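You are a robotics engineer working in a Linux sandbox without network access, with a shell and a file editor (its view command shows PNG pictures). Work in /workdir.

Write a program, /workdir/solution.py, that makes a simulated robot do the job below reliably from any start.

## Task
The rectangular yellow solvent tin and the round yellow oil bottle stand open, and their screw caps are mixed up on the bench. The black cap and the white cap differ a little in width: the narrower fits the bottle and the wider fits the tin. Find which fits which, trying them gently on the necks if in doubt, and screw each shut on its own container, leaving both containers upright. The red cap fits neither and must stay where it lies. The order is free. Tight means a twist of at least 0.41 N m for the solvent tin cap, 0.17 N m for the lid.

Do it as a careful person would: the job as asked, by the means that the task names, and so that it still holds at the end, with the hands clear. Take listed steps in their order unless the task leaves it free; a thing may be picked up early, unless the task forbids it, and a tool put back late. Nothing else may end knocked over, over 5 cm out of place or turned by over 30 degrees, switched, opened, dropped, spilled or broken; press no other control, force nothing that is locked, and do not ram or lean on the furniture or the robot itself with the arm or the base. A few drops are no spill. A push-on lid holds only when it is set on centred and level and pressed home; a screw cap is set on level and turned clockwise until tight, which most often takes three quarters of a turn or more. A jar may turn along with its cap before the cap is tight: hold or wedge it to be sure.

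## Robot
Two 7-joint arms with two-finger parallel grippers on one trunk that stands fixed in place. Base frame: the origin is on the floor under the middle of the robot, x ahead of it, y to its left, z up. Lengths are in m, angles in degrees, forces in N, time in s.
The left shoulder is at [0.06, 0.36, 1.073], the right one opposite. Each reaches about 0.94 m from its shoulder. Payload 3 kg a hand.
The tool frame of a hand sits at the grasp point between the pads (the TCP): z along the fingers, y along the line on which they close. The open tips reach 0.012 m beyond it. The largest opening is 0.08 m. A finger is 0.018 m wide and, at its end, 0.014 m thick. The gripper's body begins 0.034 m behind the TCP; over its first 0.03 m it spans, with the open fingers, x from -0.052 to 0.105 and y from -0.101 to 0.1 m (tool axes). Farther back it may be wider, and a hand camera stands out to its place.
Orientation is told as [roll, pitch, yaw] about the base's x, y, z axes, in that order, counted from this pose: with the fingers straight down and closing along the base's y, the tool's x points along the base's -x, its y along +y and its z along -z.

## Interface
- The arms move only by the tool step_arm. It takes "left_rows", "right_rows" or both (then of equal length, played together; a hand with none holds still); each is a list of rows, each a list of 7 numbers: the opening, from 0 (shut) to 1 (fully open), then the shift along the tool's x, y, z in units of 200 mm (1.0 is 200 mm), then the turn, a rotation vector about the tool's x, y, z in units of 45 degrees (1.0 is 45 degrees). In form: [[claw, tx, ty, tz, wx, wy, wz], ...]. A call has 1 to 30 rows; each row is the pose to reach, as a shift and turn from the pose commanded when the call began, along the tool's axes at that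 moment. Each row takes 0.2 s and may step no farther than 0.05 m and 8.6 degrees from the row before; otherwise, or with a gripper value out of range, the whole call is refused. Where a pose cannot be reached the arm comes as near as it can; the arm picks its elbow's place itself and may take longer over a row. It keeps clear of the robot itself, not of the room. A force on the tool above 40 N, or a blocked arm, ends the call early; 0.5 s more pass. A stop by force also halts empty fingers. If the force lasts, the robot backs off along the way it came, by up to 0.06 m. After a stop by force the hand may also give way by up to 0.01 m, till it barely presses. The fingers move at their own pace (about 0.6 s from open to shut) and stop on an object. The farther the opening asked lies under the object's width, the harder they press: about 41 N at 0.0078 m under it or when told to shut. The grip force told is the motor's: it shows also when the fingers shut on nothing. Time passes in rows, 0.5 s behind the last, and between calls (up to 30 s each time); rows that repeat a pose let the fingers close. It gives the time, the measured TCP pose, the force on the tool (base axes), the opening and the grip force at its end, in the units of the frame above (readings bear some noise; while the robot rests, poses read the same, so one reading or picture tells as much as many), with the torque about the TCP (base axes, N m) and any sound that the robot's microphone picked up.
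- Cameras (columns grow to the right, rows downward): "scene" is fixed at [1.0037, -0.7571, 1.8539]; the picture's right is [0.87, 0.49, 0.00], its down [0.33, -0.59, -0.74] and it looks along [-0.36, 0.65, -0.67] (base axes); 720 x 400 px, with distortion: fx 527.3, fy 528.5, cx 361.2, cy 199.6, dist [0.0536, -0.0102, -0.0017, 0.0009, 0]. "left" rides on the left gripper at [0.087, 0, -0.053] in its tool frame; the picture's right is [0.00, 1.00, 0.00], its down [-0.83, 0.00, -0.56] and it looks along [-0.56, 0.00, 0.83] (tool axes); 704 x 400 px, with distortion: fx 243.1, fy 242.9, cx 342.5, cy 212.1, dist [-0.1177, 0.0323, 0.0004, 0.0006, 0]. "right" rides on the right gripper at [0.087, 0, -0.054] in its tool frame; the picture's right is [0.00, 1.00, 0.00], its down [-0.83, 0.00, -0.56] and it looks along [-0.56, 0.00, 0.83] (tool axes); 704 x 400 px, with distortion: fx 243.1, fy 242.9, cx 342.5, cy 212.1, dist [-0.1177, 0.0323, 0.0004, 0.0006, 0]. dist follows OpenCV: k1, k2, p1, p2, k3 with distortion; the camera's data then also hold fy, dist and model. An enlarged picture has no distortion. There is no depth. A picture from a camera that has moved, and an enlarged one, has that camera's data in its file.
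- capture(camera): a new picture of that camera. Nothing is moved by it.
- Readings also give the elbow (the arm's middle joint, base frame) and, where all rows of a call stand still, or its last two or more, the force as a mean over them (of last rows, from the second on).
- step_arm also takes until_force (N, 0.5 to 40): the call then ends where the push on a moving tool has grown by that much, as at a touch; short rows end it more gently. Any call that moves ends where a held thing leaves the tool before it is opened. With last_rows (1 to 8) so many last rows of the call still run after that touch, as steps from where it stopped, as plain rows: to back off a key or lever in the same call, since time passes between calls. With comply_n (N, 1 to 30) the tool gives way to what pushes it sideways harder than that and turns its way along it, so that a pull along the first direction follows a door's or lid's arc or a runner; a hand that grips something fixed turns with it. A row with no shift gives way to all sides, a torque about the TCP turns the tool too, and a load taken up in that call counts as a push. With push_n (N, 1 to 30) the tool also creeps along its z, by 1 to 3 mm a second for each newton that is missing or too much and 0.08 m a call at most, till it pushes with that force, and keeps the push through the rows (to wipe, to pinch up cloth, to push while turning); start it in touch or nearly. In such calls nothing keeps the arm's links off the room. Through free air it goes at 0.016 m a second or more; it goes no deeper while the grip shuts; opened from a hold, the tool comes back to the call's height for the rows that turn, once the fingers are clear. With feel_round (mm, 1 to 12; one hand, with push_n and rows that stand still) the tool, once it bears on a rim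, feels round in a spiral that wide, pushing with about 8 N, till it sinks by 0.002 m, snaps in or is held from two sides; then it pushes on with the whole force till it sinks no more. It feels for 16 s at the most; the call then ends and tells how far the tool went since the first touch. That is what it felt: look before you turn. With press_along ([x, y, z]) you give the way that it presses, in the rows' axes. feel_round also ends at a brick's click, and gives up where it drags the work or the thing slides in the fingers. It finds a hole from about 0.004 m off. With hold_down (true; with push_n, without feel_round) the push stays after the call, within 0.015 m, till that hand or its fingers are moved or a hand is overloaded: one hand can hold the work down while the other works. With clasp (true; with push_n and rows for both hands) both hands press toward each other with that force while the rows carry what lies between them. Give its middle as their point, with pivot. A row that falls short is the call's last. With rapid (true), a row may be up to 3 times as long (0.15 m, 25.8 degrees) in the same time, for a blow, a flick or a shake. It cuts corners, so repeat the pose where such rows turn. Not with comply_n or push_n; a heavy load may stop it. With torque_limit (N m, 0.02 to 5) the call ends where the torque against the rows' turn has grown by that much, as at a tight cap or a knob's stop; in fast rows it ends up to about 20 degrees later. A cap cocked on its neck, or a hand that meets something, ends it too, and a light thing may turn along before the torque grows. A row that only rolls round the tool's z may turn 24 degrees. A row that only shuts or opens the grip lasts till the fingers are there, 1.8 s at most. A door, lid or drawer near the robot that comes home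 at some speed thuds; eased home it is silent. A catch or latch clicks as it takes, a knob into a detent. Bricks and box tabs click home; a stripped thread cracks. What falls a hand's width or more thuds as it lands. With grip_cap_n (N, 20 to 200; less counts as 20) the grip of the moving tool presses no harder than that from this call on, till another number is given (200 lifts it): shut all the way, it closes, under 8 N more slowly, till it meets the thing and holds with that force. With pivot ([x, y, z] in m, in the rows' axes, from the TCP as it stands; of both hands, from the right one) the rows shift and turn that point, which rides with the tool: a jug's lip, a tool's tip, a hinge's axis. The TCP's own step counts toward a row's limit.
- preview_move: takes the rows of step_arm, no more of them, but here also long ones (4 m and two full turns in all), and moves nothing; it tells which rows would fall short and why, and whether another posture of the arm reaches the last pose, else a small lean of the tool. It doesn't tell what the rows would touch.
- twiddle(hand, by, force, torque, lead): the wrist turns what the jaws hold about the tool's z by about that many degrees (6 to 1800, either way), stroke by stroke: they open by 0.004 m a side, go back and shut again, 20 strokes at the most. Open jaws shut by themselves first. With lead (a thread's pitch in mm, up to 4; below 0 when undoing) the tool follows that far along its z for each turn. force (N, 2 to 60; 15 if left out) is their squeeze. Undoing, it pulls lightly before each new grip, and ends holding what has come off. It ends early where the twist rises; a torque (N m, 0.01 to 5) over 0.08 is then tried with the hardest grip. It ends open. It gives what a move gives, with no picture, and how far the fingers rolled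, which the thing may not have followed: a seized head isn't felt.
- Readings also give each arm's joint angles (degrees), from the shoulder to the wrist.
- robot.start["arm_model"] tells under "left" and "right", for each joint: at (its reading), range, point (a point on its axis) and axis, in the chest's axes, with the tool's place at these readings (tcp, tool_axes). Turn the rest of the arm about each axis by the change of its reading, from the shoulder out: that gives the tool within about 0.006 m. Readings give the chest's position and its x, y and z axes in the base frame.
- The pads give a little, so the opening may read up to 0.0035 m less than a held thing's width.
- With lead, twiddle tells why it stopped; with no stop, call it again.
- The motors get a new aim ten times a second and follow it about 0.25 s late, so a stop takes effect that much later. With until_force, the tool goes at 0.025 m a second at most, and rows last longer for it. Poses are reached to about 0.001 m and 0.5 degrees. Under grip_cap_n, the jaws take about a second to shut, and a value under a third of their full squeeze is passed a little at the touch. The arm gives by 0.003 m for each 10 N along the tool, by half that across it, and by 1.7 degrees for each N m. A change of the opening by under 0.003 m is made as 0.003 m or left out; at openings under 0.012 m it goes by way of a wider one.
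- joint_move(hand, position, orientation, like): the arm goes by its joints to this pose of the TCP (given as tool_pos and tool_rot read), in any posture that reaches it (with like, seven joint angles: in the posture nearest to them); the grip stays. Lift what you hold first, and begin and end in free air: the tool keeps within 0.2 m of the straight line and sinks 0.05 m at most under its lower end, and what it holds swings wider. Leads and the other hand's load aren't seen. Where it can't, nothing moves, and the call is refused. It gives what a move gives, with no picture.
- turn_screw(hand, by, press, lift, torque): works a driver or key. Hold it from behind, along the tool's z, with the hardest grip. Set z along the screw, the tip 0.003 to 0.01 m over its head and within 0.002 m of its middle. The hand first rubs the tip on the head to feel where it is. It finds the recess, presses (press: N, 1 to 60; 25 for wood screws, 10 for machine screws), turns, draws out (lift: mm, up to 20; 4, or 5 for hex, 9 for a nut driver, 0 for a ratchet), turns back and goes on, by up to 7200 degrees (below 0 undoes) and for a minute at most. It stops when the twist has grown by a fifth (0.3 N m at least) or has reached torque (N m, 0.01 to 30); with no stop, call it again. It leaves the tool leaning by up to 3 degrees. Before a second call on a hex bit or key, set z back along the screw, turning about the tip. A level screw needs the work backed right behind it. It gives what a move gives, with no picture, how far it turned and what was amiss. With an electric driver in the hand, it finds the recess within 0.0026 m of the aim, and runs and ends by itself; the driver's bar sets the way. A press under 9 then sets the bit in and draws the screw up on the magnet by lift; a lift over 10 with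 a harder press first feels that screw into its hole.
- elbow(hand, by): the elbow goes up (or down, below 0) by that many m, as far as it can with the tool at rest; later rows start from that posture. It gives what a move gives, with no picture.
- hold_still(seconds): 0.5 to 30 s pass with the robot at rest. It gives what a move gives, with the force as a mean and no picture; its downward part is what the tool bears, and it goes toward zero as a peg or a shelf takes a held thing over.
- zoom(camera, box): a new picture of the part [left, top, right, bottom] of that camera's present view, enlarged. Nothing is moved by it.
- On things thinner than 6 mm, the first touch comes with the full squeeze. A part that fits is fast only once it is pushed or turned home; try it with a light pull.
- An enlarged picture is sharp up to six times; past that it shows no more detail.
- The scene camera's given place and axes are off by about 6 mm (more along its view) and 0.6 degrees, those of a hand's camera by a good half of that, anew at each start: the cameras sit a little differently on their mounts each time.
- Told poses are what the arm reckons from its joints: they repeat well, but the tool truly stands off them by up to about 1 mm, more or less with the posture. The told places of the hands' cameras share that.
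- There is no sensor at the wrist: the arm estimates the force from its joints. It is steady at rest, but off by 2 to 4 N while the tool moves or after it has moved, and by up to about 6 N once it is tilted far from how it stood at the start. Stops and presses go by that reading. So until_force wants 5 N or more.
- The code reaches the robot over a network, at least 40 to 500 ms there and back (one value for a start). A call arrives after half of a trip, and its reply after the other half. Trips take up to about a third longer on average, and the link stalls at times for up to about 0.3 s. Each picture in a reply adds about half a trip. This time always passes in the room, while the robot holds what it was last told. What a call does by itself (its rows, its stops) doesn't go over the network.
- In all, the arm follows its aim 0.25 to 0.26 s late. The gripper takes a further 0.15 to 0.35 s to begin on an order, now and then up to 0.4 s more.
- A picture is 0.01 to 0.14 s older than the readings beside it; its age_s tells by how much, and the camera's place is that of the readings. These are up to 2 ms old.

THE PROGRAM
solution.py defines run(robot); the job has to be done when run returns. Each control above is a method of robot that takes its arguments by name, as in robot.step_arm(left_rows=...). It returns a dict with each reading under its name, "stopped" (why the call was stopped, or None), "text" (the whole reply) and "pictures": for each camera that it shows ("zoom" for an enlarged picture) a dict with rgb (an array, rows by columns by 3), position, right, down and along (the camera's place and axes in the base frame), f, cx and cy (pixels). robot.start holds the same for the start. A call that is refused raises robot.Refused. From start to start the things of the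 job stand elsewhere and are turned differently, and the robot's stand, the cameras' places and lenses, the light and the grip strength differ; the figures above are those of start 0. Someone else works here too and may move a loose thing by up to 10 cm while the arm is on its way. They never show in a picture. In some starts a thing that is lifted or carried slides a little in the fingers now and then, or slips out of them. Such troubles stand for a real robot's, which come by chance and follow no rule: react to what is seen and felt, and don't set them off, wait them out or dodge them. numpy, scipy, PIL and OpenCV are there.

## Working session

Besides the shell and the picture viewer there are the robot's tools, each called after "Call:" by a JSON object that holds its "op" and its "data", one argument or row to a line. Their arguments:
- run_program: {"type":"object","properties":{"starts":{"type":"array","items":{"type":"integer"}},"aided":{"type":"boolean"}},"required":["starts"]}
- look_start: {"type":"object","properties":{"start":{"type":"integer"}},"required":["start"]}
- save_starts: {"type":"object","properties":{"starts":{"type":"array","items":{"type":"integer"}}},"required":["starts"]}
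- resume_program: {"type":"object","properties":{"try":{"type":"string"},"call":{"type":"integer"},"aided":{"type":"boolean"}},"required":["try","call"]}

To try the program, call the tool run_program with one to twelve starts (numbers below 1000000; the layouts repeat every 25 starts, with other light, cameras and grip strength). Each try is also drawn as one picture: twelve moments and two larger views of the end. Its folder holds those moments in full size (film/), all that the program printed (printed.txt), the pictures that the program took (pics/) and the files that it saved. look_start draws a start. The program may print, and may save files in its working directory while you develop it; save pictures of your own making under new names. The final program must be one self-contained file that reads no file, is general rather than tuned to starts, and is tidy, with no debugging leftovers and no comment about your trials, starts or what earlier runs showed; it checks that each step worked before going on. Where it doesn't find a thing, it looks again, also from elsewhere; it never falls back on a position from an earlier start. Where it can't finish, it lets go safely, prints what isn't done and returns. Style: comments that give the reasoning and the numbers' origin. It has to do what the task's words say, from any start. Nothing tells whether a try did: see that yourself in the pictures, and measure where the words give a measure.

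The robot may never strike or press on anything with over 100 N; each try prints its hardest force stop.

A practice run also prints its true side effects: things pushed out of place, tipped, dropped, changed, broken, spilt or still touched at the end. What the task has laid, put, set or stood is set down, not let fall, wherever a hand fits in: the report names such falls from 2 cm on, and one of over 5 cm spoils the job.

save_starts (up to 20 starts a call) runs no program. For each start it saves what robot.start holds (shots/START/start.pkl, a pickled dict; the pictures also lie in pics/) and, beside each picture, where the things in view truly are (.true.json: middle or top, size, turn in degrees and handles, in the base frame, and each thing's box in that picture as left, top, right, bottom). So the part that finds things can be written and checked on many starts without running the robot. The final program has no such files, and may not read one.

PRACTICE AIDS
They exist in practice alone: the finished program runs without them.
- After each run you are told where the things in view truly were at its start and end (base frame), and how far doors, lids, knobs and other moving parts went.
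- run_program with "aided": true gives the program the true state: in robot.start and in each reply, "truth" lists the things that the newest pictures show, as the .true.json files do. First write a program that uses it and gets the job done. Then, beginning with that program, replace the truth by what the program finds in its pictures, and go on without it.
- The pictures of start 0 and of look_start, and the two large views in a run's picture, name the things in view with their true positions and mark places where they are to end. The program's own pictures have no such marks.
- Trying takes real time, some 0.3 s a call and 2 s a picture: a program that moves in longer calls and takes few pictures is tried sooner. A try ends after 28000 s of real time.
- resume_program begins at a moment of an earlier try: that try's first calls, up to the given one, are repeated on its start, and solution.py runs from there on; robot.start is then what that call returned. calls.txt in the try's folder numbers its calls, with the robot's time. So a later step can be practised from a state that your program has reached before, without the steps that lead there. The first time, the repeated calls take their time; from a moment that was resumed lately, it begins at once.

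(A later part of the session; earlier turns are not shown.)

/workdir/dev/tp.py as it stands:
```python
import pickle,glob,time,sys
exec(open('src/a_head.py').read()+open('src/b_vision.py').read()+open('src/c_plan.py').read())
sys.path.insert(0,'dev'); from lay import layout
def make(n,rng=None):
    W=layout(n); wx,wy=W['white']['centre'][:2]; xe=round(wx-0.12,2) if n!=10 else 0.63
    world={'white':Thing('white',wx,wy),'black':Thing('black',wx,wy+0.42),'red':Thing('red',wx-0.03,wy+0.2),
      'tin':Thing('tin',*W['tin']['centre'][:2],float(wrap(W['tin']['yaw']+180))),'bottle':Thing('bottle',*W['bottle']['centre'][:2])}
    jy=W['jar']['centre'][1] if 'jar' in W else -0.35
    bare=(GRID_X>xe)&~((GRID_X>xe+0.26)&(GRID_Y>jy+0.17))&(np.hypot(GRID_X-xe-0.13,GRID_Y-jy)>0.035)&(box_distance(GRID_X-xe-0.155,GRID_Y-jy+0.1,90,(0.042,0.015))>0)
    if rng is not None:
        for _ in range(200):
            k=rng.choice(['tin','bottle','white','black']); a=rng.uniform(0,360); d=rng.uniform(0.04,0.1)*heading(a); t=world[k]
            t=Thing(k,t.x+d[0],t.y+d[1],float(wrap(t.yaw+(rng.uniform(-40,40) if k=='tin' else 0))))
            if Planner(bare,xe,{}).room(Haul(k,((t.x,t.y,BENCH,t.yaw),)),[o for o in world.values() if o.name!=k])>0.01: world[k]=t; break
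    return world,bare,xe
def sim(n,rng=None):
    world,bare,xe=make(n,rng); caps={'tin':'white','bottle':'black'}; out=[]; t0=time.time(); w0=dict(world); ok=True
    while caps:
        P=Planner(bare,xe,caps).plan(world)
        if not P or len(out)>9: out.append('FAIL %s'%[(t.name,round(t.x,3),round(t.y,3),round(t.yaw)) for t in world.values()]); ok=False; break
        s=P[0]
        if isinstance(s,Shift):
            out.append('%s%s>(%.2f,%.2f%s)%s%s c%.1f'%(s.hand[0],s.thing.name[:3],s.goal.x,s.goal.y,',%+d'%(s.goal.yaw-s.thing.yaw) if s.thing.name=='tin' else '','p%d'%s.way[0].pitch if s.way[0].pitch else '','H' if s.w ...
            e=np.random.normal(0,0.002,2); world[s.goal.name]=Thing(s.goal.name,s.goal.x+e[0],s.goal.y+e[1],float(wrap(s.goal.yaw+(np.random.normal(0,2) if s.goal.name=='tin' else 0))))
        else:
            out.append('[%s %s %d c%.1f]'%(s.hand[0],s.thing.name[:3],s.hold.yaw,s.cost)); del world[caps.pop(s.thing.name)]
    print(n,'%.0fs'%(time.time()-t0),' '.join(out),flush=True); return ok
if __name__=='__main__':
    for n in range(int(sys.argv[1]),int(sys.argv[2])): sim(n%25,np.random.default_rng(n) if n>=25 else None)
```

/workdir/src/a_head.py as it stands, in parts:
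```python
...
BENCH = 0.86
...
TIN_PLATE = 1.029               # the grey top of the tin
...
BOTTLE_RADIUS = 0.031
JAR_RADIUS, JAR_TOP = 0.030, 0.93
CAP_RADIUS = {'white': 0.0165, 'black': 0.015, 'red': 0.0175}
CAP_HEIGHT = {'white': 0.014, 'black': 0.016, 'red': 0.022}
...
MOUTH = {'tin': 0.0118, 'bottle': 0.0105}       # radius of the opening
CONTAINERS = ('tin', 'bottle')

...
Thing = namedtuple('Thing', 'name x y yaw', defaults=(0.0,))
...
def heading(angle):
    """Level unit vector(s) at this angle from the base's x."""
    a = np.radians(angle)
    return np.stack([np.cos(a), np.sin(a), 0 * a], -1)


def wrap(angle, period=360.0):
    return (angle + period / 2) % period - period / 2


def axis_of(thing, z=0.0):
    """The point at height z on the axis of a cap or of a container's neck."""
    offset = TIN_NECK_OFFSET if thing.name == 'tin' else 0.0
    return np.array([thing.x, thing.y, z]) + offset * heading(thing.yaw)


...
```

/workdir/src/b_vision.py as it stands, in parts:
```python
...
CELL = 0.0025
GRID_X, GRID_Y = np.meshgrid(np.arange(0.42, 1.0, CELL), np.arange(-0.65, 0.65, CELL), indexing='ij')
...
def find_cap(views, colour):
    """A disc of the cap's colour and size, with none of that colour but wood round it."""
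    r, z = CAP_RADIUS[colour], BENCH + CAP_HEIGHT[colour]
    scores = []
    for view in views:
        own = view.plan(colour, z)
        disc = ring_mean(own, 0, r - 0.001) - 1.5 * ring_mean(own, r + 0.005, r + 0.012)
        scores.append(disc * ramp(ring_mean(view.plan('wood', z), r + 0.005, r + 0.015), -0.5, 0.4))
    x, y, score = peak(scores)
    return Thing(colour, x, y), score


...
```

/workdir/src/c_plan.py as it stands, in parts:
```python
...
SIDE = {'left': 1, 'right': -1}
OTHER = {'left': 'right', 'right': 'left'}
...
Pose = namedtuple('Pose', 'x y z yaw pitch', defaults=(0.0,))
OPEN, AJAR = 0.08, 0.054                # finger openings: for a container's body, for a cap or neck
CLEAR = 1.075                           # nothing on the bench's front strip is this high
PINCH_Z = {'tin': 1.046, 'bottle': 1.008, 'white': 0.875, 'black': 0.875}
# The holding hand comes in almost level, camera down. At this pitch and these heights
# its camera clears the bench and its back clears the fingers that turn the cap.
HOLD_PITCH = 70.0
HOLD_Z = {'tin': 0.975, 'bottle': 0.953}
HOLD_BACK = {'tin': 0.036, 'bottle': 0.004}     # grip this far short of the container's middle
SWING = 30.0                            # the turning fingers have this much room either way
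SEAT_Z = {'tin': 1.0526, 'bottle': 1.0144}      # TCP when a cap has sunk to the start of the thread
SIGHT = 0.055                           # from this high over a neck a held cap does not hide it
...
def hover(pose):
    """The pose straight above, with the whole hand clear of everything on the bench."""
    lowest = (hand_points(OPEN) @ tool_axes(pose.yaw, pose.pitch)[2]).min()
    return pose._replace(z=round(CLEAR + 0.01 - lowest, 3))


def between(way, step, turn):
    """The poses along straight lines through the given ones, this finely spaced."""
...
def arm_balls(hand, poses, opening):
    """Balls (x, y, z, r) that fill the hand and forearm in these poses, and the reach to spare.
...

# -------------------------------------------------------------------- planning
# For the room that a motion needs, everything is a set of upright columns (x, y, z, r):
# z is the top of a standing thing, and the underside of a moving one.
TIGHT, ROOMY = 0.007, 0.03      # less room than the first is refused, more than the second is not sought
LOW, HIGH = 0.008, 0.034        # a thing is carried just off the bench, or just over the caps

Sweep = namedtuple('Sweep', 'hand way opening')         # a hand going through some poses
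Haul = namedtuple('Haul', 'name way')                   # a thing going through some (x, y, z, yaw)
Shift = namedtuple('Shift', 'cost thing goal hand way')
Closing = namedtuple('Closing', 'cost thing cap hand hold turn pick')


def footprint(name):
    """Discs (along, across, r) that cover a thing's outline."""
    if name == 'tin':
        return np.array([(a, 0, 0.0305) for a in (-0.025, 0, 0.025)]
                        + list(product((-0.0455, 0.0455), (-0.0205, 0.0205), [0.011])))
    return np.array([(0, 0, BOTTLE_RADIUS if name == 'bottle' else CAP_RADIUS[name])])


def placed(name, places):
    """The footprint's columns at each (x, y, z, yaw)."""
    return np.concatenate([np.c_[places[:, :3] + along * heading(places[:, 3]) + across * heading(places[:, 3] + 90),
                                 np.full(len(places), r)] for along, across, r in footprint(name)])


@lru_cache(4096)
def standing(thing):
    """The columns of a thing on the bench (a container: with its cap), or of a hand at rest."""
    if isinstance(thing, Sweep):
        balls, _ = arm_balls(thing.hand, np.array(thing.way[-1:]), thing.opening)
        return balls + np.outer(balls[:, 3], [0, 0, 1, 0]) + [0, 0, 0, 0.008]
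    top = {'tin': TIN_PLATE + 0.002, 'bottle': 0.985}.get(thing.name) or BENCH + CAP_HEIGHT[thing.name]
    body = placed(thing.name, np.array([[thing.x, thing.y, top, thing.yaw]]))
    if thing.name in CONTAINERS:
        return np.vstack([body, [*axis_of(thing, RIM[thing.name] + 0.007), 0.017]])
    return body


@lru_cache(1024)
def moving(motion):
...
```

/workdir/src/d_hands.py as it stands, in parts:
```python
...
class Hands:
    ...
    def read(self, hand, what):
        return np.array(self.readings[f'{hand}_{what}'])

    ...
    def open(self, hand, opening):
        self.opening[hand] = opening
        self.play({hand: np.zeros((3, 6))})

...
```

```bash
cd /workdir; cat runs/012_start12/printed.txt
```

```text
grip [0.684, 0.033, 0.951] -4.0 tilt 0 [0.86, 1.043] 0.0245 [-0.8  0.2  2.1]
  lift [0.683, 0.033, 0.968] -4.0 tilt 0 [0.876, 1.06] 0.0245 [ 1.9  0.  -3.6]
  moved [0.734, 0.032, 0.967] -4.0 tilt 0 [0.876, 1.059] 0.0245 [ 0.6  0.3 -2.1]
   None 0.0
  down [0.734, 0.033, 0.951] -4.0 tilt 0 [0.86, 1.043] 0.0536 [ 0.2 -0.3  0.3]
grip [0.734, 0.032, 0.951] -4.0 tilt 0 [0.86, 1.043] 0.0254 [0.8 0.6 4.4]
  lift [0.725, 0.026, 0.965] -7.0 tilt 7 [0.867, 1.062] 0.0254 [ 0.3 -0.1 -2.7]
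  moved [0.726, 0.124, 0.965] -6.0 tilt 7 [0.867, 1.063] 0.0254 [-0.3 -0.6 -2.8]
   stopped in row 7 (left hand): the force  0.007600000000000051
  down [0.721, 0.118, 0.951] -6.0 tilt 0 [0.86, 1.043] 0.0542 [ 0.  -0.2  1.3]
grip [0.72, 0.118, 0.952] -6.0 tilt 0 [0.86, 1.043] 0.0251 [ 1.7 -1.7  2.4]
  lift [0.719, 0.119, 0.966] -1.0 tilt 2 [0.872, 1.06] 0.0245 [-0.7 -2.2 -2.9]
  moved [0.72, 0.217, 0.966] -1.0 tilt 3 [0.872, 1.06] 0.0245 [-1.5 -2.6 -2.4]
   stopped in row 9 (left hand): the force  0.0037000000000000366
  down [0.718, 0.216, 0.951] -1.0 tilt 0 [0.86, 1.043] 0.0536 [-1.3 -0.6  1.1]
grip [0.756, -0.287, 0.934] -73.0 tilt 0 [0.86, 1.008] 0.0232 [-1.  -2.7  0.1]
  lift [0.756, -0.285, 0.95] -73.0 tilt 1 [0.876, 1.025] 0.0232 [-1.2 -0.4 -3.8]
  moved [0.725, -0.187, 0.949] -72.0 tilt 1 [0.875, 1.023] 0.0232 [-0.3 -3.6 -3.3]
   None 9.999999999998899e-05
  down [0.726, -0.186, 0.934] -73.0 tilt 0 [0.86, 1.008] 0.0542 [ 0.2 -0.8 -2. ]
grip [0.726, -0.186, 0.934] -73.0 tilt 0 [0.86, 1.008] 0.0232 [ 0.  -1.7  1.4]
  lift [0.726, -0.187, 0.951] -73.0 tilt 1 [0.876, 1.025] 0.0232 [-0.1 -0.4 -1.1]
  moved [0.726, -0.086, 0.951] -73.0 tilt 0 [0.877, 1.026] 0.0232 [-1.4 -0.6 -0.3]
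   None -0.0004999999999999449
  down [0.726, -0.088, 0.934] -73.0 tilt 0 [0.86, 1.008] 0.0542 [-2.  -1.1  1.5]
[ 127.3  -37.5  -86.6  122.5   57.6   13.5 -104.1] [ 0.2399 -0.4599  1.3269]
[ 131.7  -84.3  -88.   141.9   48.2  -24.7 -129.5] [ 0.3309 -0.54    1.1071] [ 2.2 -2.7  0.3]
home [ -2.3 -23.8  -8.2 124.1  -3.   79.5  -9.4]
[  76.2    0.5  -44.2  121.7  109.1   28.2 -121.2] [0.131 0.314 1.389]
[  75.     6.3  -39.6  139.9  141.9   41.4 -154.4] [0.1363 0.279  1.3799] [-1.1  2.4  4. ]
home [-11.7 -23.4  -0.4 124.    0.2  79.6 -12. ]
[  35.2   10.   -16.5  110.8   81.3   69.6 -116.2] [0.182 0.303 1.37 ]
[  36.    12.3  -11.6  131.7   95.1   64.4 -141.3] [0.188 0.288 1.365] [-1.8  3.1  4.6]
home [-19.7 -23.6   6.2 123.8   2.4  79.8 -14.6]
```

```bash
cd /workdir; python3 - <<'E'
s=open('src/c_plan.py').read()
a=s.index('# -------------------------------------------------------------------- planning')
head=s[:a]
head=head.replace("""PINCH_Z = {'tin': 1.046, 'bottle': 1.008, 'white': 0.875, 'black': 0.875}
""","""PINCH_Z = {'tin': 1.046, 'bottle': 1.008, 'white': 0.875, 'black': 0.875}   # fingertips 3 mm off what is below
TIN_BODY_Z = 1.021                      # the hand then just clears the tin's cap
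""")
body='''# -------------------------------------------------------------------- planning
# For the room that a motion needs, everything is a set of upright columns (x, y, z, r):
# z is the top of a standing thing, and the underside of a moving one.
TIGHT, ROOMY = 0.007, 0.03      # less room than the first is refused, more than the second is not sought
LOW, HIGH = 0.015, 0.034        # things are carried just off the bench, or else just over the caps

Sweep = namedtuple('Sweep', 'hand way opening')         # a hand going through some poses
Haul = namedtuple('Haul', 'name way')                   # a thing going through some (x, y, z, yaw)
Grasp = namedtuple('Grasp', 'cost hand pose opening')
Shift = namedtuple('Shift', 'cost thing goal grasp way')
Closing = namedtuple('Closing', 'cost thing hand yaw grasp')    # the hand that turns, the other's yaw


def footprint(name):
    """Discs (along, across, r) that cover a thing's outline."""
    if name == 'tin':
        return [(a, 0, 0.0305) for a in (-0.025, 0, 0.025)] + list(product((-0.0455, 0.0455), (-0.0205, 0.0205), [0.011]))
    return [(0, 0, {'bottle': BOTTLE_RADIUS, 'red': RED_RADIUS}.get(name, CAP_RADIUS['tin']))]


def placed(name, places):
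    """The footprint's columns at each (x, y, z, yaw)."""
    ahead, aside = heading(places[:, 3]), heading(places[:, 3] + 90)
    return np.concatenate([np.c_[places[:, :3] + along * ahead + across * aside, np.full(len(places), r)]
                           for along, across, r in footprint(name)])


@lru_cache(4096)
def standing(thing):
    """The columns of a thing on the bench (a container: with its cap), or of a hand at rest."""
    if isinstance(thing, Sweep):
        balls, _ = arm_balls(thing.hand, np.array(thing.way), thing.opening)
        return balls + np.outer(balls[:, 3], [0, 0, 1, 0]) + [0, 0, 0, 0.008]
    top = {'tin': TIN_PLATE + 0.002, 'bottle': 0.985, 'red': RED_TOP}.get(thing.name, CAP_TOP + 0.001)
    body = placed(thing.name, np.array([[thing.x, thing.y, top, thing.yaw]]))
    if thing.name in CONTAINERS:
        return np.vstack([body, [*axis_of(thing, RIM[thing.name] + 0.007), 0.017]])
    return body


@lru_cache(1024)
def moving(motion):
    """The columns that a motion passes through, and the room that the arm's reach leaves it."""
    if isinstance(motion, Haul):
        return placed(motion.name, between(motion.way, 0.015, 10)), ROOMY
    balls, spare = arm_balls(motion.hand, between(motion.way, 0.03, 12), motion.opening)
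    balls[:, 2] -= balls[:, 3]
    return balls[balls[:, 2] < 1.2], 3 * spare if balls[:, 2].min() > BENCH + 0.001 else -1.0


@lru_cache(1 << 19)
def gap(motion, obstacle):
    a, b = moving(motion)[0][:, None], standing(obstacle)
    beside = np.hypot(a[..., 0] - b[:, 0], a[..., 1] - b[:, 1]) - a[..., 3] - b[:, 3]
    return float(np.maximum(beside, a[..., 2] - b[:, 2]).min())


def price(room):
    """What scant room costs; one shift of a thing costs about 1."""
    return np.inf if room < TIGHT else 0.6 * max((ROOMY - room) / (ROOMY - TIGHT), 0) ** 2


def distance(a, b):
    return float(np.hypot(a.x - b.x, a.y - b.y))


def astray(thing, home):
    """Is a container too far from where it belongs? The job allows 5 cm and 30 degrees."""
    return distance(thing, home) > 0.035 or abs(wrap(thing.yaw - home.yaw)) > 20


def carried(pose, thing, place):
    """The pose of a hand that holds a thing, once the thing is at this (x, y, yaw) instead."""
    x, y, yaw = place
    turn = wrap(yaw - thing.yaw)
    arm = Rotation.from_euler('z', turn, degrees=True).apply([pose.x - thing.x, pose.y - thing.y, 0])
    return pose._replace(x=x + arm[0], y=y + arm[1], yaw=pose.yaw + turn)


def stance(thing, hand, yaw):
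    """Poses of the holding hand and of the turning one, whose camera stays on the side away from it."""
    hold = Pose(*([thing.x, thing.y, HOLD_Z[thing.name]] - HOLD_BACK[thing.name] * heading(yaw)), yaw, HOLD_PITCH)
    return hold, Pose(*axis_of(thing, SEAT_Z[thing.name]), yaw - 180 * SIDE[hand])


def besides(world, name):
    return [thing for thing in world.values() if thing.name != name]


class Planner:
    """Finds which things to shift so that a container can be closed, and how to put them back.

    A world is a dict of the things on the bench, by name.
    """

    def __init__(self, bare, edge, caps, homes):
        self.edge = edge        # x of the bench's front edge
        self.caps = caps        # the cap's colour for each container still open
        self.homes = homes      # where the containers belong
        self.free = ndimage.distance_transform_edt(bare | (GRID_X < edge + 0.01)) * CELL
        self.fixed_room = lru_cache(None)(self.fixed_room)

    def fixed_room(self, motion):
        """Room against reach, the bench's edge and all that is not bare wood, taken as high as the jar."""
        columns, spare = moving(motion)
        cell = [(columns[:, 0] - GRID_X[0, 0]) / CELL, (columns[:, 1] - GRID_Y[0, 0]) / CELL]
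        beside = ndimage.map_coordinates(self.free, cell, order=0, mode='nearest') - columns[:, 3]
        if isinstance(motion, Haul):
            spare = (columns[:, 0] - columns[:, 3]).min() - self.edge - 0.005
        return float(min(spare, np.maximum(beside, columns[:, 2] - JAR_TOP).min()))

    def room(self, motion, obstacles):
        room = self.fixed_room(motion)
        for obstacle in obstacles:
            if room < TIGHT:
                break
            room = min(room, gap(motion, obstacle))
        return room

    def fits(self, world, goal):
        return self.room(Haul(goal.name, ((goal.x, goal.y, BENCH, goal.yaw),)), besides(world, goal.name)) > 2 * TIGHT

    def grasps(self, world, thing, hands, pitches):
        """The ways to take a thing from above, cheapest first. A leaning hand reaches farther."""
        found = []
        for hand, pitch in product(hands, pitches):
            pinch = Pose(*axis_of(thing, PINCH_Z[thing.name] + (0.002 if pitch else 0)), 0, pitch)
            if thing.name != 'tin':
                poses = [(0.0, pinch._replace(yaw=yaw), AJAR) for yaw in range(-195, 196, 15)]
            else:
                # The neck is off centre: the tin hangs level from it only if the fingers close lengthwise.
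                poses = [(0.3, pinch._replace(yaw=thing.yaw + turn), AJAR) for turn in (-270, -90, 90, 270)]
                body = Pose(thing.x, thing.y, TIN_BODY_Z + (0.006 if pitch else 0), 0, pitch)
                poses += [(0.0, body._replace(yaw=thing.yaw + turn), OPEN) for turn in (-360, -180, 0, 180, 360)
                          if abs(pitch) <= 20 or pitch == (35 if turn % 360 == 0 else -35)]
            for cost, pose, opening in poses:
                cost += price(self.room(Sweep(hand, (hover(pose), pose), opening), besides(world, thing.name)))
                if cost < np.inf:
                    found.append(Grasp(cost + 0.007 * abs(pitch) + 0.0002 * abs(pose.yaw), hand, pose, opening))
        return sorted(found)

    def closing(self, world, name):
        """The cheapest way to close this container where it stands, or None."""
        thing, others, found = world[name], besides(world, name), []
        for hand, side in SIDE.items():
            # The holding hand has to point across the robot's middle, else its wrist is at its limits.
            for across in [side * thing.yaw % 180] if name == 'tin' else (60, 75, 90):
                if not 52 <= across <= 100:
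                    continue
                hold, turn = stance(thing, hand, side * across)
                low = turn._replace(z=turn.z - 0.003)
                turning = Sweep(hand, (turn._replace(z=RIM[name] + SIGHT + 0.01), low._replace(yaw=turn.yaw + SWING),
                                       low._replace(yaw=turn.yaw - SWING)), AJAR)
                holding = Sweep(OTHER[hand], (hold,), OPEN)
                cost = 0.005 * abs(across - 75) + price(self.room(turning, others))
                if cost == np.inf or self.room(holding, others) < TIGHT:
                    continue
                cost += price(self.room(holding, others))
                if self.caps[name] not in world:
                    found.append(Closing(cost, thing, hand, side * across, None))
                    continue
                for grasp in self.grasps(world, world[self.caps[name]], [hand], [0]):
                    if gap(Sweep(hand, (hover(turn), hover(grasp.pose), grasp.pose), AJAR), holding) > 2 * TIGHT:
                        found.append(Closing(cost + grasp.cost, thing, hand, side * across, grasp))
                        break
        return min(found, key=lambda closing: closing.cost, default=None)

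    def hauls(self, world, thing, goal):
        """(cost, way) for carrying a thing: straight or by one corner, turning on the first or last leg."""
        start, end = np.array([thing.x, thing.y]), np.array([goal.x, goal.y])
        yaws = (thing.yaw, thing.yaw + wrap(goal.yaw - thing.yaw))
        corners = [start, end] + [np.array([self.edge + x, y]) for x in (0.05, 0.12, 0.19)
                                  for y in {start[1], end[1], (start[1] + end[1]) / 2}]
        found = []
        for lift, corner, yaw in product((LOW, HIGH), corners, set(yaws)):
            way = tuple((*xy, BENCH + lift, a) for xy, a in ((start, yaws[0]), (corner, yaw), (end, yaws[1])))
            motions = [Haul(thing.name, part) for part in (way, way[:1], way[2:])]
            rooms = [map(self.fixed_room, motions)] + [[gap(m, t) for m in motions] for t in besides(world, thing.name)]
            # Where it stands tight at either end, it has only to get no nearer on the way.
            room = min(during if during < min(ends) - 0.002 else max(during, 2 * TIGHT) for during, *ends in rooms)
            if room >= TIGHT:
                length = np.linalg.norm(corner - start) + np.linalg.norm(end - corner)
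                found.append((length + price(room) + (0.6 if lift == HIGH else 0), way))
        return sorted(found)[:4]

    def shift(self, world, goal):
        """A cheap way to bring a thing to its goal, or None."""
        thing, others = world[goal.name], besides(world, goal.name)

        def landing(grasp):
            down = carried(grasp.pose, thing, goal[1:])
            return price(self.room(Sweep(grasp.hand, (hover(down), down), grasp.opening), others))

        grasps = self.grasps(world, thing, SIDE, (0, 20, -20, 35, -35, 45, -45))
        grasps = sorted((grasp.cost + landing(grasp), grasp) for grasp in grasps)
        grasps = [(cost, grasp) for cost, grasp in grasps[:8] if cost < np.inf]
        for haul_cost, places in self.hauls(world, thing, goal) if grasps else ():
            for cost, grasp in grasps:
                way = tuple(carried(grasp.pose._replace(z=grasp.pose.z + z - BENCH), thing, (x, y, yaw))
                            for x, y, z, yaw in between(places, 0.05, 15))
                if self.room(Sweep(grasp.hand, way, grasp.opening), others) >= TIGHT:
                    return Shift(1 + self.detour(thing, goal) + haul_cost + cost, thing, goal, grasp, way)
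        return None

    def detour(self, thing, goal):
        """The later shifts that this one makes needful (1) or needless (-1)."""
        home = self.homes.get(thing.name)
        return int(astray(goal, home)) - int(astray(thing, home)) if home else 0

    def bother(self, thing, goal):
        return self.detour(thing, goal) + distance(thing, goal) + 0.001 * abs(wrap(goal.yaw - thing.yaw))

    def places(self, thing, width, step, yaws):
        """A lattice over the bench's front strip, handiest places first. The tin may turn to these yaws."""
        xs = (np.round(self.edge, 2) + np.arange(0.04, 0.24, step)).round(3)
        ys = np.arange(-width, width + 0.001, 1.25 * step).round(3)
        yaws = [thing.yaw + wrap(yaw - thing.yaw, 180) for yaw in yaws] if thing.name == 'tin' else [0]
        goals = [Thing(thing.name, x, y, round(wrap(yaw), 1)) for x, y, yaw in product(xs, ys, yaws)]
        return sorted(goals, key=lambda goal: self.bother(thing, goal))

    def parkings(self, world, name):
        thing, home = world[name], self.homes.get(name)
        goals = ([home] if home and astray(thing, home) else []) + self.places(thing, 0.5, 0.04, (thing.yaw, 90))
        return (goal for goal in goals if goal == home and self.vacant(world, goal) or self.fits(world, goal))

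    @staticmethod
    def vacant(world, goal):
        """A container's own place need only be free; it has stood there before."""
        stand = Haul(goal.name, ((goal.x, goal.y, BENCH, goal.yaw),))
        return all(gap(stand, thing) > TIGHT for thing in besides(world, goal.name))

    def outcome(self, world, station, blockers):
        """The closing at a station once the blockers are out of the way, or None."""
        final = {name: thing for name, thing in world.items() if name not in blockers}
        if station != world[station.name] and not self.fits(final, station):
            return None
        return self.closing({**final, station.name: station}, station.name)

    def arrange(self, world, station, blockers):
        """The shifts that move the blockers aside and the container to its station, then the closing."""
        if not blockers and station == world[station.name]:
            return [self.outcome(world, station, ())]
        for name in blockers + (station.name,) * (station != world[station.name]):
            rest = tuple(other for other in blockers if other != name)
            goals = self.parkings(world, name) if name in blockers else [station] * self.fits(world, station)
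            helpful = ((self.outcome({**world, name: goal}, station, rest), goal) for goal in goals)
            helpful = ((closing.cost + self.bother(world[name], goal), goal) for closing, goal in helpful if closing)
            for _, goal in spread(sorted(islice(helpful, 26))):
                shift = self.shift(world, goal)
                steps = shift and self.arrange({**world, name: goal}, station, rest)
                if steps:
                    return [shift] + steps
        return None

    def close_one(self, world):
        """Steps that end with one more container closed, with as few shifts as can be found; or None."""
        for shifts in range(5):
            options = []
            for name in self.caps:
                thing = world[name]
                movable = [other for other in world if other not in (name, 'red')]
                stations = self.places(thing, 0.25, 0.02, (60, 75, 90, 105, 120)) if shifts else []
                for station, blockers in chain(product([thing], combinations(movable, shifts)),
                                               product(stations, combinations(movable, max(shifts - 1, 0)))):
                    closing = self.outcome(world, station, blockers)
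                    if closing:
                        options.append((closing.cost + self.bother(thing, station), station, blockers))
            plans = (self.arrange(world, station, blockers) for _, station, blockers in spread(sorted(options)))
            plans = list(islice(filter(None, plans), 5))
            if plans:
                return min(plans, key=lambda steps: sum(step.cost for step in steps))
        return None

    def put_back(self, world, spare=1):
        """Shifts that bring the containers home, with at most `spare` stops on the way; or None."""
        away = [name for name in CONTAINERS if astray(world[name], self.homes[name])]
        if not away:
            return []
        direct = [home._replace(x=home.x + dx, y=home.y + dy) for dx, dy in ((0, 0), (-0.02, 0), (0, 0.02), (0, -0.02))
                  for home in map(self.homes.get, away)]
        direct = [(goal, spare) for goal in direct
                  if self.fits(world, goal) or goal == self.homes[goal.name] and self.vacant(world, goal)]
        stops = ((goal, spare - 1) for name in CONTAINERS if spare for goal in list(self.parkings(world, name))[::5])
        for goal, left in chain(direct, stops):
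            shift = self.shift(world, goal)
            steps = shift and self.put_back({**world, goal.name: goal}, left)
            if steps is not None:
                return [shift] + steps
        return None


def spread(options):
    """Options next to each other in a ranking tend to fail alike, so ever more of them are skipped."""
    return [options[i * i] for i in range(20) if i * i < len(options)]


'''
open('src/c_plan.py','w').write(head+body)
h=open('src/a_head.py').read()
a=h.index("CAP_RADIUS = {"); b=h.index("CONTAINERS =")
h=h[:a]+'''RED_RADIUS, RED_TOP = 0.0175, 0.882
CAP_TOP = 0.875                                 # of either loose cap on the bench, to 1 mm
CAP_RADIUS = {'tin': 0.0165, 'bottle': 0.015}   # by the container that the cap fits
CAP_HEIGHT = {'tin': 0.014, 'bottle': 0.016}
RIM = {'tin': 1.043, 'bottle': 1.008}           # height of the neck's rim
MOUTH = {'tin': 0.01157, 'bottle': 0.01067}     # radius of the opening
'''+h[b:]
open('src/a_head.py','w').write(h)
v=open('src/b_vision.py').read()
v=v.replace("    r, z = CAP_RADIUS[colour], BENCH + CAP_HEIGHT[colour]\n","    r, z = (RED_RADIUS, RED_TOP) if colour == 'red' else (0.0158, CAP_TOP)\n")
open('src/b_vision.py','w').write(v)
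t=open('dev/tp.py').read()
a=t.index('def sim'); b=t.index('if __name__')
t=t[:a].replace("Planner(bare,xe,{})","Planner(bare,xe,{},{})")+'''def sim(n,rng=None):
    world,bare,xe=make(n,rng); caps={'tin':'white','bottle':'black'}; out=[]; t0=time.time(); homes={k:world[k] for k in CONTAINERS}; ns=0
    while True:
        Pl=Planner(bare,xe,caps,homes); P=Pl.close_one(world) if caps else Pl.put_back(world)
        if P==[]: break
        if not P: out.append('FAIL %s'%[(t.name,round(float(t.x),3),round(float(t.y),3),round(t.yaw)) for t in world.values()]); break
        for s in P:
            if isinstance(s,Shift):
                g=s.grasp; ns+=1
                out.append('%s%s%s>(%.2f,%.2f%s)%s%s'%(g.hand[0].upper(),s.thing.name[:3],'N' if s.thing.name=='tin' and g.opening==AJAR else '',s.goal.x,s.goal.y,',%+d'%wrap(s.goal.yaw-s.thing.yaw) if s.thing.name=='tin' else '','p%d'%g.pose.pitch if g.pose.pitch else '','H' if s.way[0].z-g.pose.z>0.02 else ''))
                e=np.random.normal(0,0.002,2); world[s.goal.name]=Thing(s.goal.name,s.goal.x+e[0],s.goal.y+e[1],float(wrap(s.goal.yaw+(np.random.normal(0,1) if s.goal.name=='tin' else 0))))
            else:
                out.append('[%s %s %d c%.1f]'%(s.hand[0],s.thing.name[:3],s.yaw,s.cost)); del world[caps.pop(s.thing.name)]
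    print(n,'%.0fs'%(time.time()-t0),ns,' '.join(out),flush=True)
'''+t[b:]
open('dev/tp.py','w').write(t)
E
(timeout 550 python3 dev/tp.py 0 13 > /tmp/p1.txt 2>&1 &) ; timeout 550 python3 dev/tp.py 13 25 > /tmp/p2.txt 2>&1; sleep 20; cat /tmp/p1.txt /tmp/p2.txt
```

```text
0 12s 5 Rbot>(0.64,-0.12) [l bot 75 c0.0] Rbot>(0.74,-0.20) Lwhi>(0.62,0.15)p-45 Ltin>(0.68,0.03,-90)p20 [l tin 75 c0.0] Ltin>(0.74,0.04,+89)p20
1 3s 4 Ltin>(0.74,-0.05,+38)p20 [r tin -75 c1.4] Rbot>(0.64,-0.12)p20 [l bot 75 c0.5] Ltin>(0.66,0.15,-38)p20 Rbot>(0.81,-0.23)p20
2 12s 5 Rbot>(0.64,-0.12)p20 [l bot 75 c0.2] Ltin>(0.78,0.17,+33) Lwhi>(0.62,0.20)p20H [l tin 90 c0.5] Ltin>(0.71,0.24,-30) Rbot>(0.81,-0.09)p20
3 14s 4 Rtin>(0.74,-0.07,+31)p35 [r tin -75 c0.5] Rtin>(0.78,0.06,-30)p35 Rbot>(0.64,-0.03)H [l bot 60 c0.4] Rbot>(0.62,-0.19)H
4 6s 4 Lbot>(0.72,-0.03)p20 [l bot 60 c0.6] Rwhi>(0.62,0.05) LtinN>(0.64,-0.12,-2)p20H [l tin 90 c0.1] LtinN>(0.81,0.09,+3)p20H
5 15s 4 Rwhi>(0.71,-0.20) LtinN>(0.71,-0.03,+26)p20H [r tin -90 c0.5] RtinN>(0.83,-0.25,+0)p20 Lbot>(0.69,-0.05)p45 [l bot 75 c0.0] FAIL [('red', 0.72, 0.066, 0), ('tin', 0.828, -0.247, -90), ('bottle', 0.691, -0.053, 0)]
6 3s 4 Ltin>(0.69,0.03,-90) [r tin -75 c0.1] Rbot>(0.63,-0.12) [l bot 75 c0.0] Ltin>(0.72,0.02,+90) Rbot>(0.76,-0.25)
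7 30s 6 Rbot>(0.71,-0.03) [l bot 75 c0.0] Rwhi>(0.71,-0.20)p20 Rbot>(0.79,-0.10)p20 Ltin>(0.71,-0.03,-59)p20H [r tin -75 c0.2] Ltin>(0.77,0.43,+59)p20H Rbot>(0.72,-0.05)p20
8 8s 3 [l bot 75 c0.2] Rwhi>(0.62,0.15)p20 Ltin>(0.66,-0.00,+56)H [l tin 75 c0.0] Ltin>(0.75,0.47,-55)H
9 7s 4 [l bot 75 c0.3] Rwhi>(0.66,-0.15)p20 Lbot>(0.74,0.15) RtinN>(0.76,-0.07,+18)p20 [r tin -60 c0.8] Lbot>(0.63,-0.03)
10 9s 6 Rwhi>(0.67,-0.15)p20 Ltin>(0.73,-0.03,-31)p20 [r tin -60 c0.7] Ltin>(0.79,0.10,+0)p20 Rbot>(0.69,-0.05)p20 [l bot 75 c0.0] Ltin>(0.69,0.15,+32)p20 Rbot>(0.79,-0.11)p20
11 8s 6 Rbot>(0.70,-0.20) Ltin>(0.66,-0.00,-73) [r tin -75 c0.0] Rtin>(0.78,-0.15,-14)p20 Rbot>(0.64,-0.03)p20H [l bot 60 c0.1] Rbot>(0.71,-0.23)p20H Rtin>(0.66,-0.02,+87)
12 7s 4 Ltin>(0.61,0.05,-71) [r tin -75 c0.0] Ltin>(0.68,0.03,+71) Rbot>(0.61,-0.15) [l bot 75 c0.0] Rbot>(0.76,-0.29)
13 8s 4 Ltin>(0.61,0.12,+84) [r tin -75 c0.4] Lbla>(0.61,0.30)p20 Rbot>(0.67,-0.07) [l bot 75 c0.0] Ltin>(0.74,0.22,-84)
14 22s 5 Lbot>(0.66,0.07)p20 [l bot 75 c0.0] Lbot>(0.82,0.04)p20 Lwhi>(0.62,0.30) Ltin>(0.76,0.25,-56) [l tin 75 c0.1] Ltin>(0.78,0.22,+54)
15 21s 6 Rwhi>(0.70,-0.20)p-20 Ltin>(0.68,0.03,-64)p20 [r tin -75 c0.0] Ltin>(0.78,0.25,+0)p20 Rbot>(0.72,-0.00) [l bot 90 c0.3] Ltin>(0.79,0.10,+63)p20 Rbot>(0.64,-0.35)
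16 13s 6 Rwhi>(0.67,-0.30)p-20 Ltin>(0.71,-0.00,+60)H [r tin -60 c0.1] Ltin>(0.79,0.25,+0)H Rbot>(0.71,-0.03)p20 [l bot 60 c0.1] Ltin>(0.79,0.18,-59) Rbot>(0.81,-0.20)p20
17 10s 5 Rbot>(0.66,-0.00)p20 [l bot 75 c0.4] Rbot>(0.81,-0.05)p20 Lwhi>(0.62,0.25)p-45 Ltin>(0.76,0.17,-9) [l tin 75 c0.0] Ltin>(0.77,0.12,+9)
18 13s 5 Rbot>(0.64,-0.12) [l bot 75 c0.0] Rbot>(0.74,-0.25) Rwhi>(0.62,0.15)p20 Ltin>(0.76,0.10,-87) [l tin 75 c0.0] Ltin>(0.73,0.43,+86)
19 70s 7 Lbla>(0.61,0.20)p20 Rbot>(0.59,-0.17) [l bot 75 c0.0] Rbot>(0.73,-0.15) Rwhi>(0.57,-0.25)p-20 Rtin>(0.69,-0.00,+46) [r tin -75 c0.0] Ltin>(0.59,0.04,-46) Rbot>(0.74,-0.24)
20 26s 5 Ltin>(0.78,0.30,+0) Lbot>(0.76,0.07)p20 [l bot 90 c0.3] Rwhi>(0.70,-0.10)p20 Ltin>(0.66,0.07,+11)H [r tin -60 c0.1] Ltin>(0.64,0.33,-12)H
21 23s 6 Ltin>(0.69,0.40,+0) Rbot>(0.61,-0.07) [l bot 75 c0.1] Rbot>(0.73,-0.20)H Ltin>(0.71,-0.03,-46)p20 [r tin -90 c0.5] Ltin>(0.67,0.38,+44)p20 Rbot>(0.71,-0.05)
22 19s 5 Rbot>(0.63,-0.12) [l bot 75 c0.0] Ltin>(0.73,0.25,+16) Lwhi>(0.57,0.25)p20H [l tin 90 c0.1] Ltin>(0.75,0.46,-15) Rbot>(0.77,-0.15)
23 13s 5 Rwhi>(0.66,-0.30)p-20 Rtin>(0.74,-0.05,+53) [r tin -75 c0.1] Rbla>(0.62,-0.25)p-45 Ltin>(0.78,0.10,+0)p20 [r bot -60 c0.3] LtinN>(0.72,-0.02,-52)p20
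24 11s 5 Lbot>(0.71,0.12)p20 [l bot 75 c0.5] Lbot>(0.81,0.11)p20 Lwhi>(0.67,0.30)p20H Ltin>(0.71,0.07,+33)H [l tin 75 c0.0] Ltin>(0.78,0.33,-32)H
```

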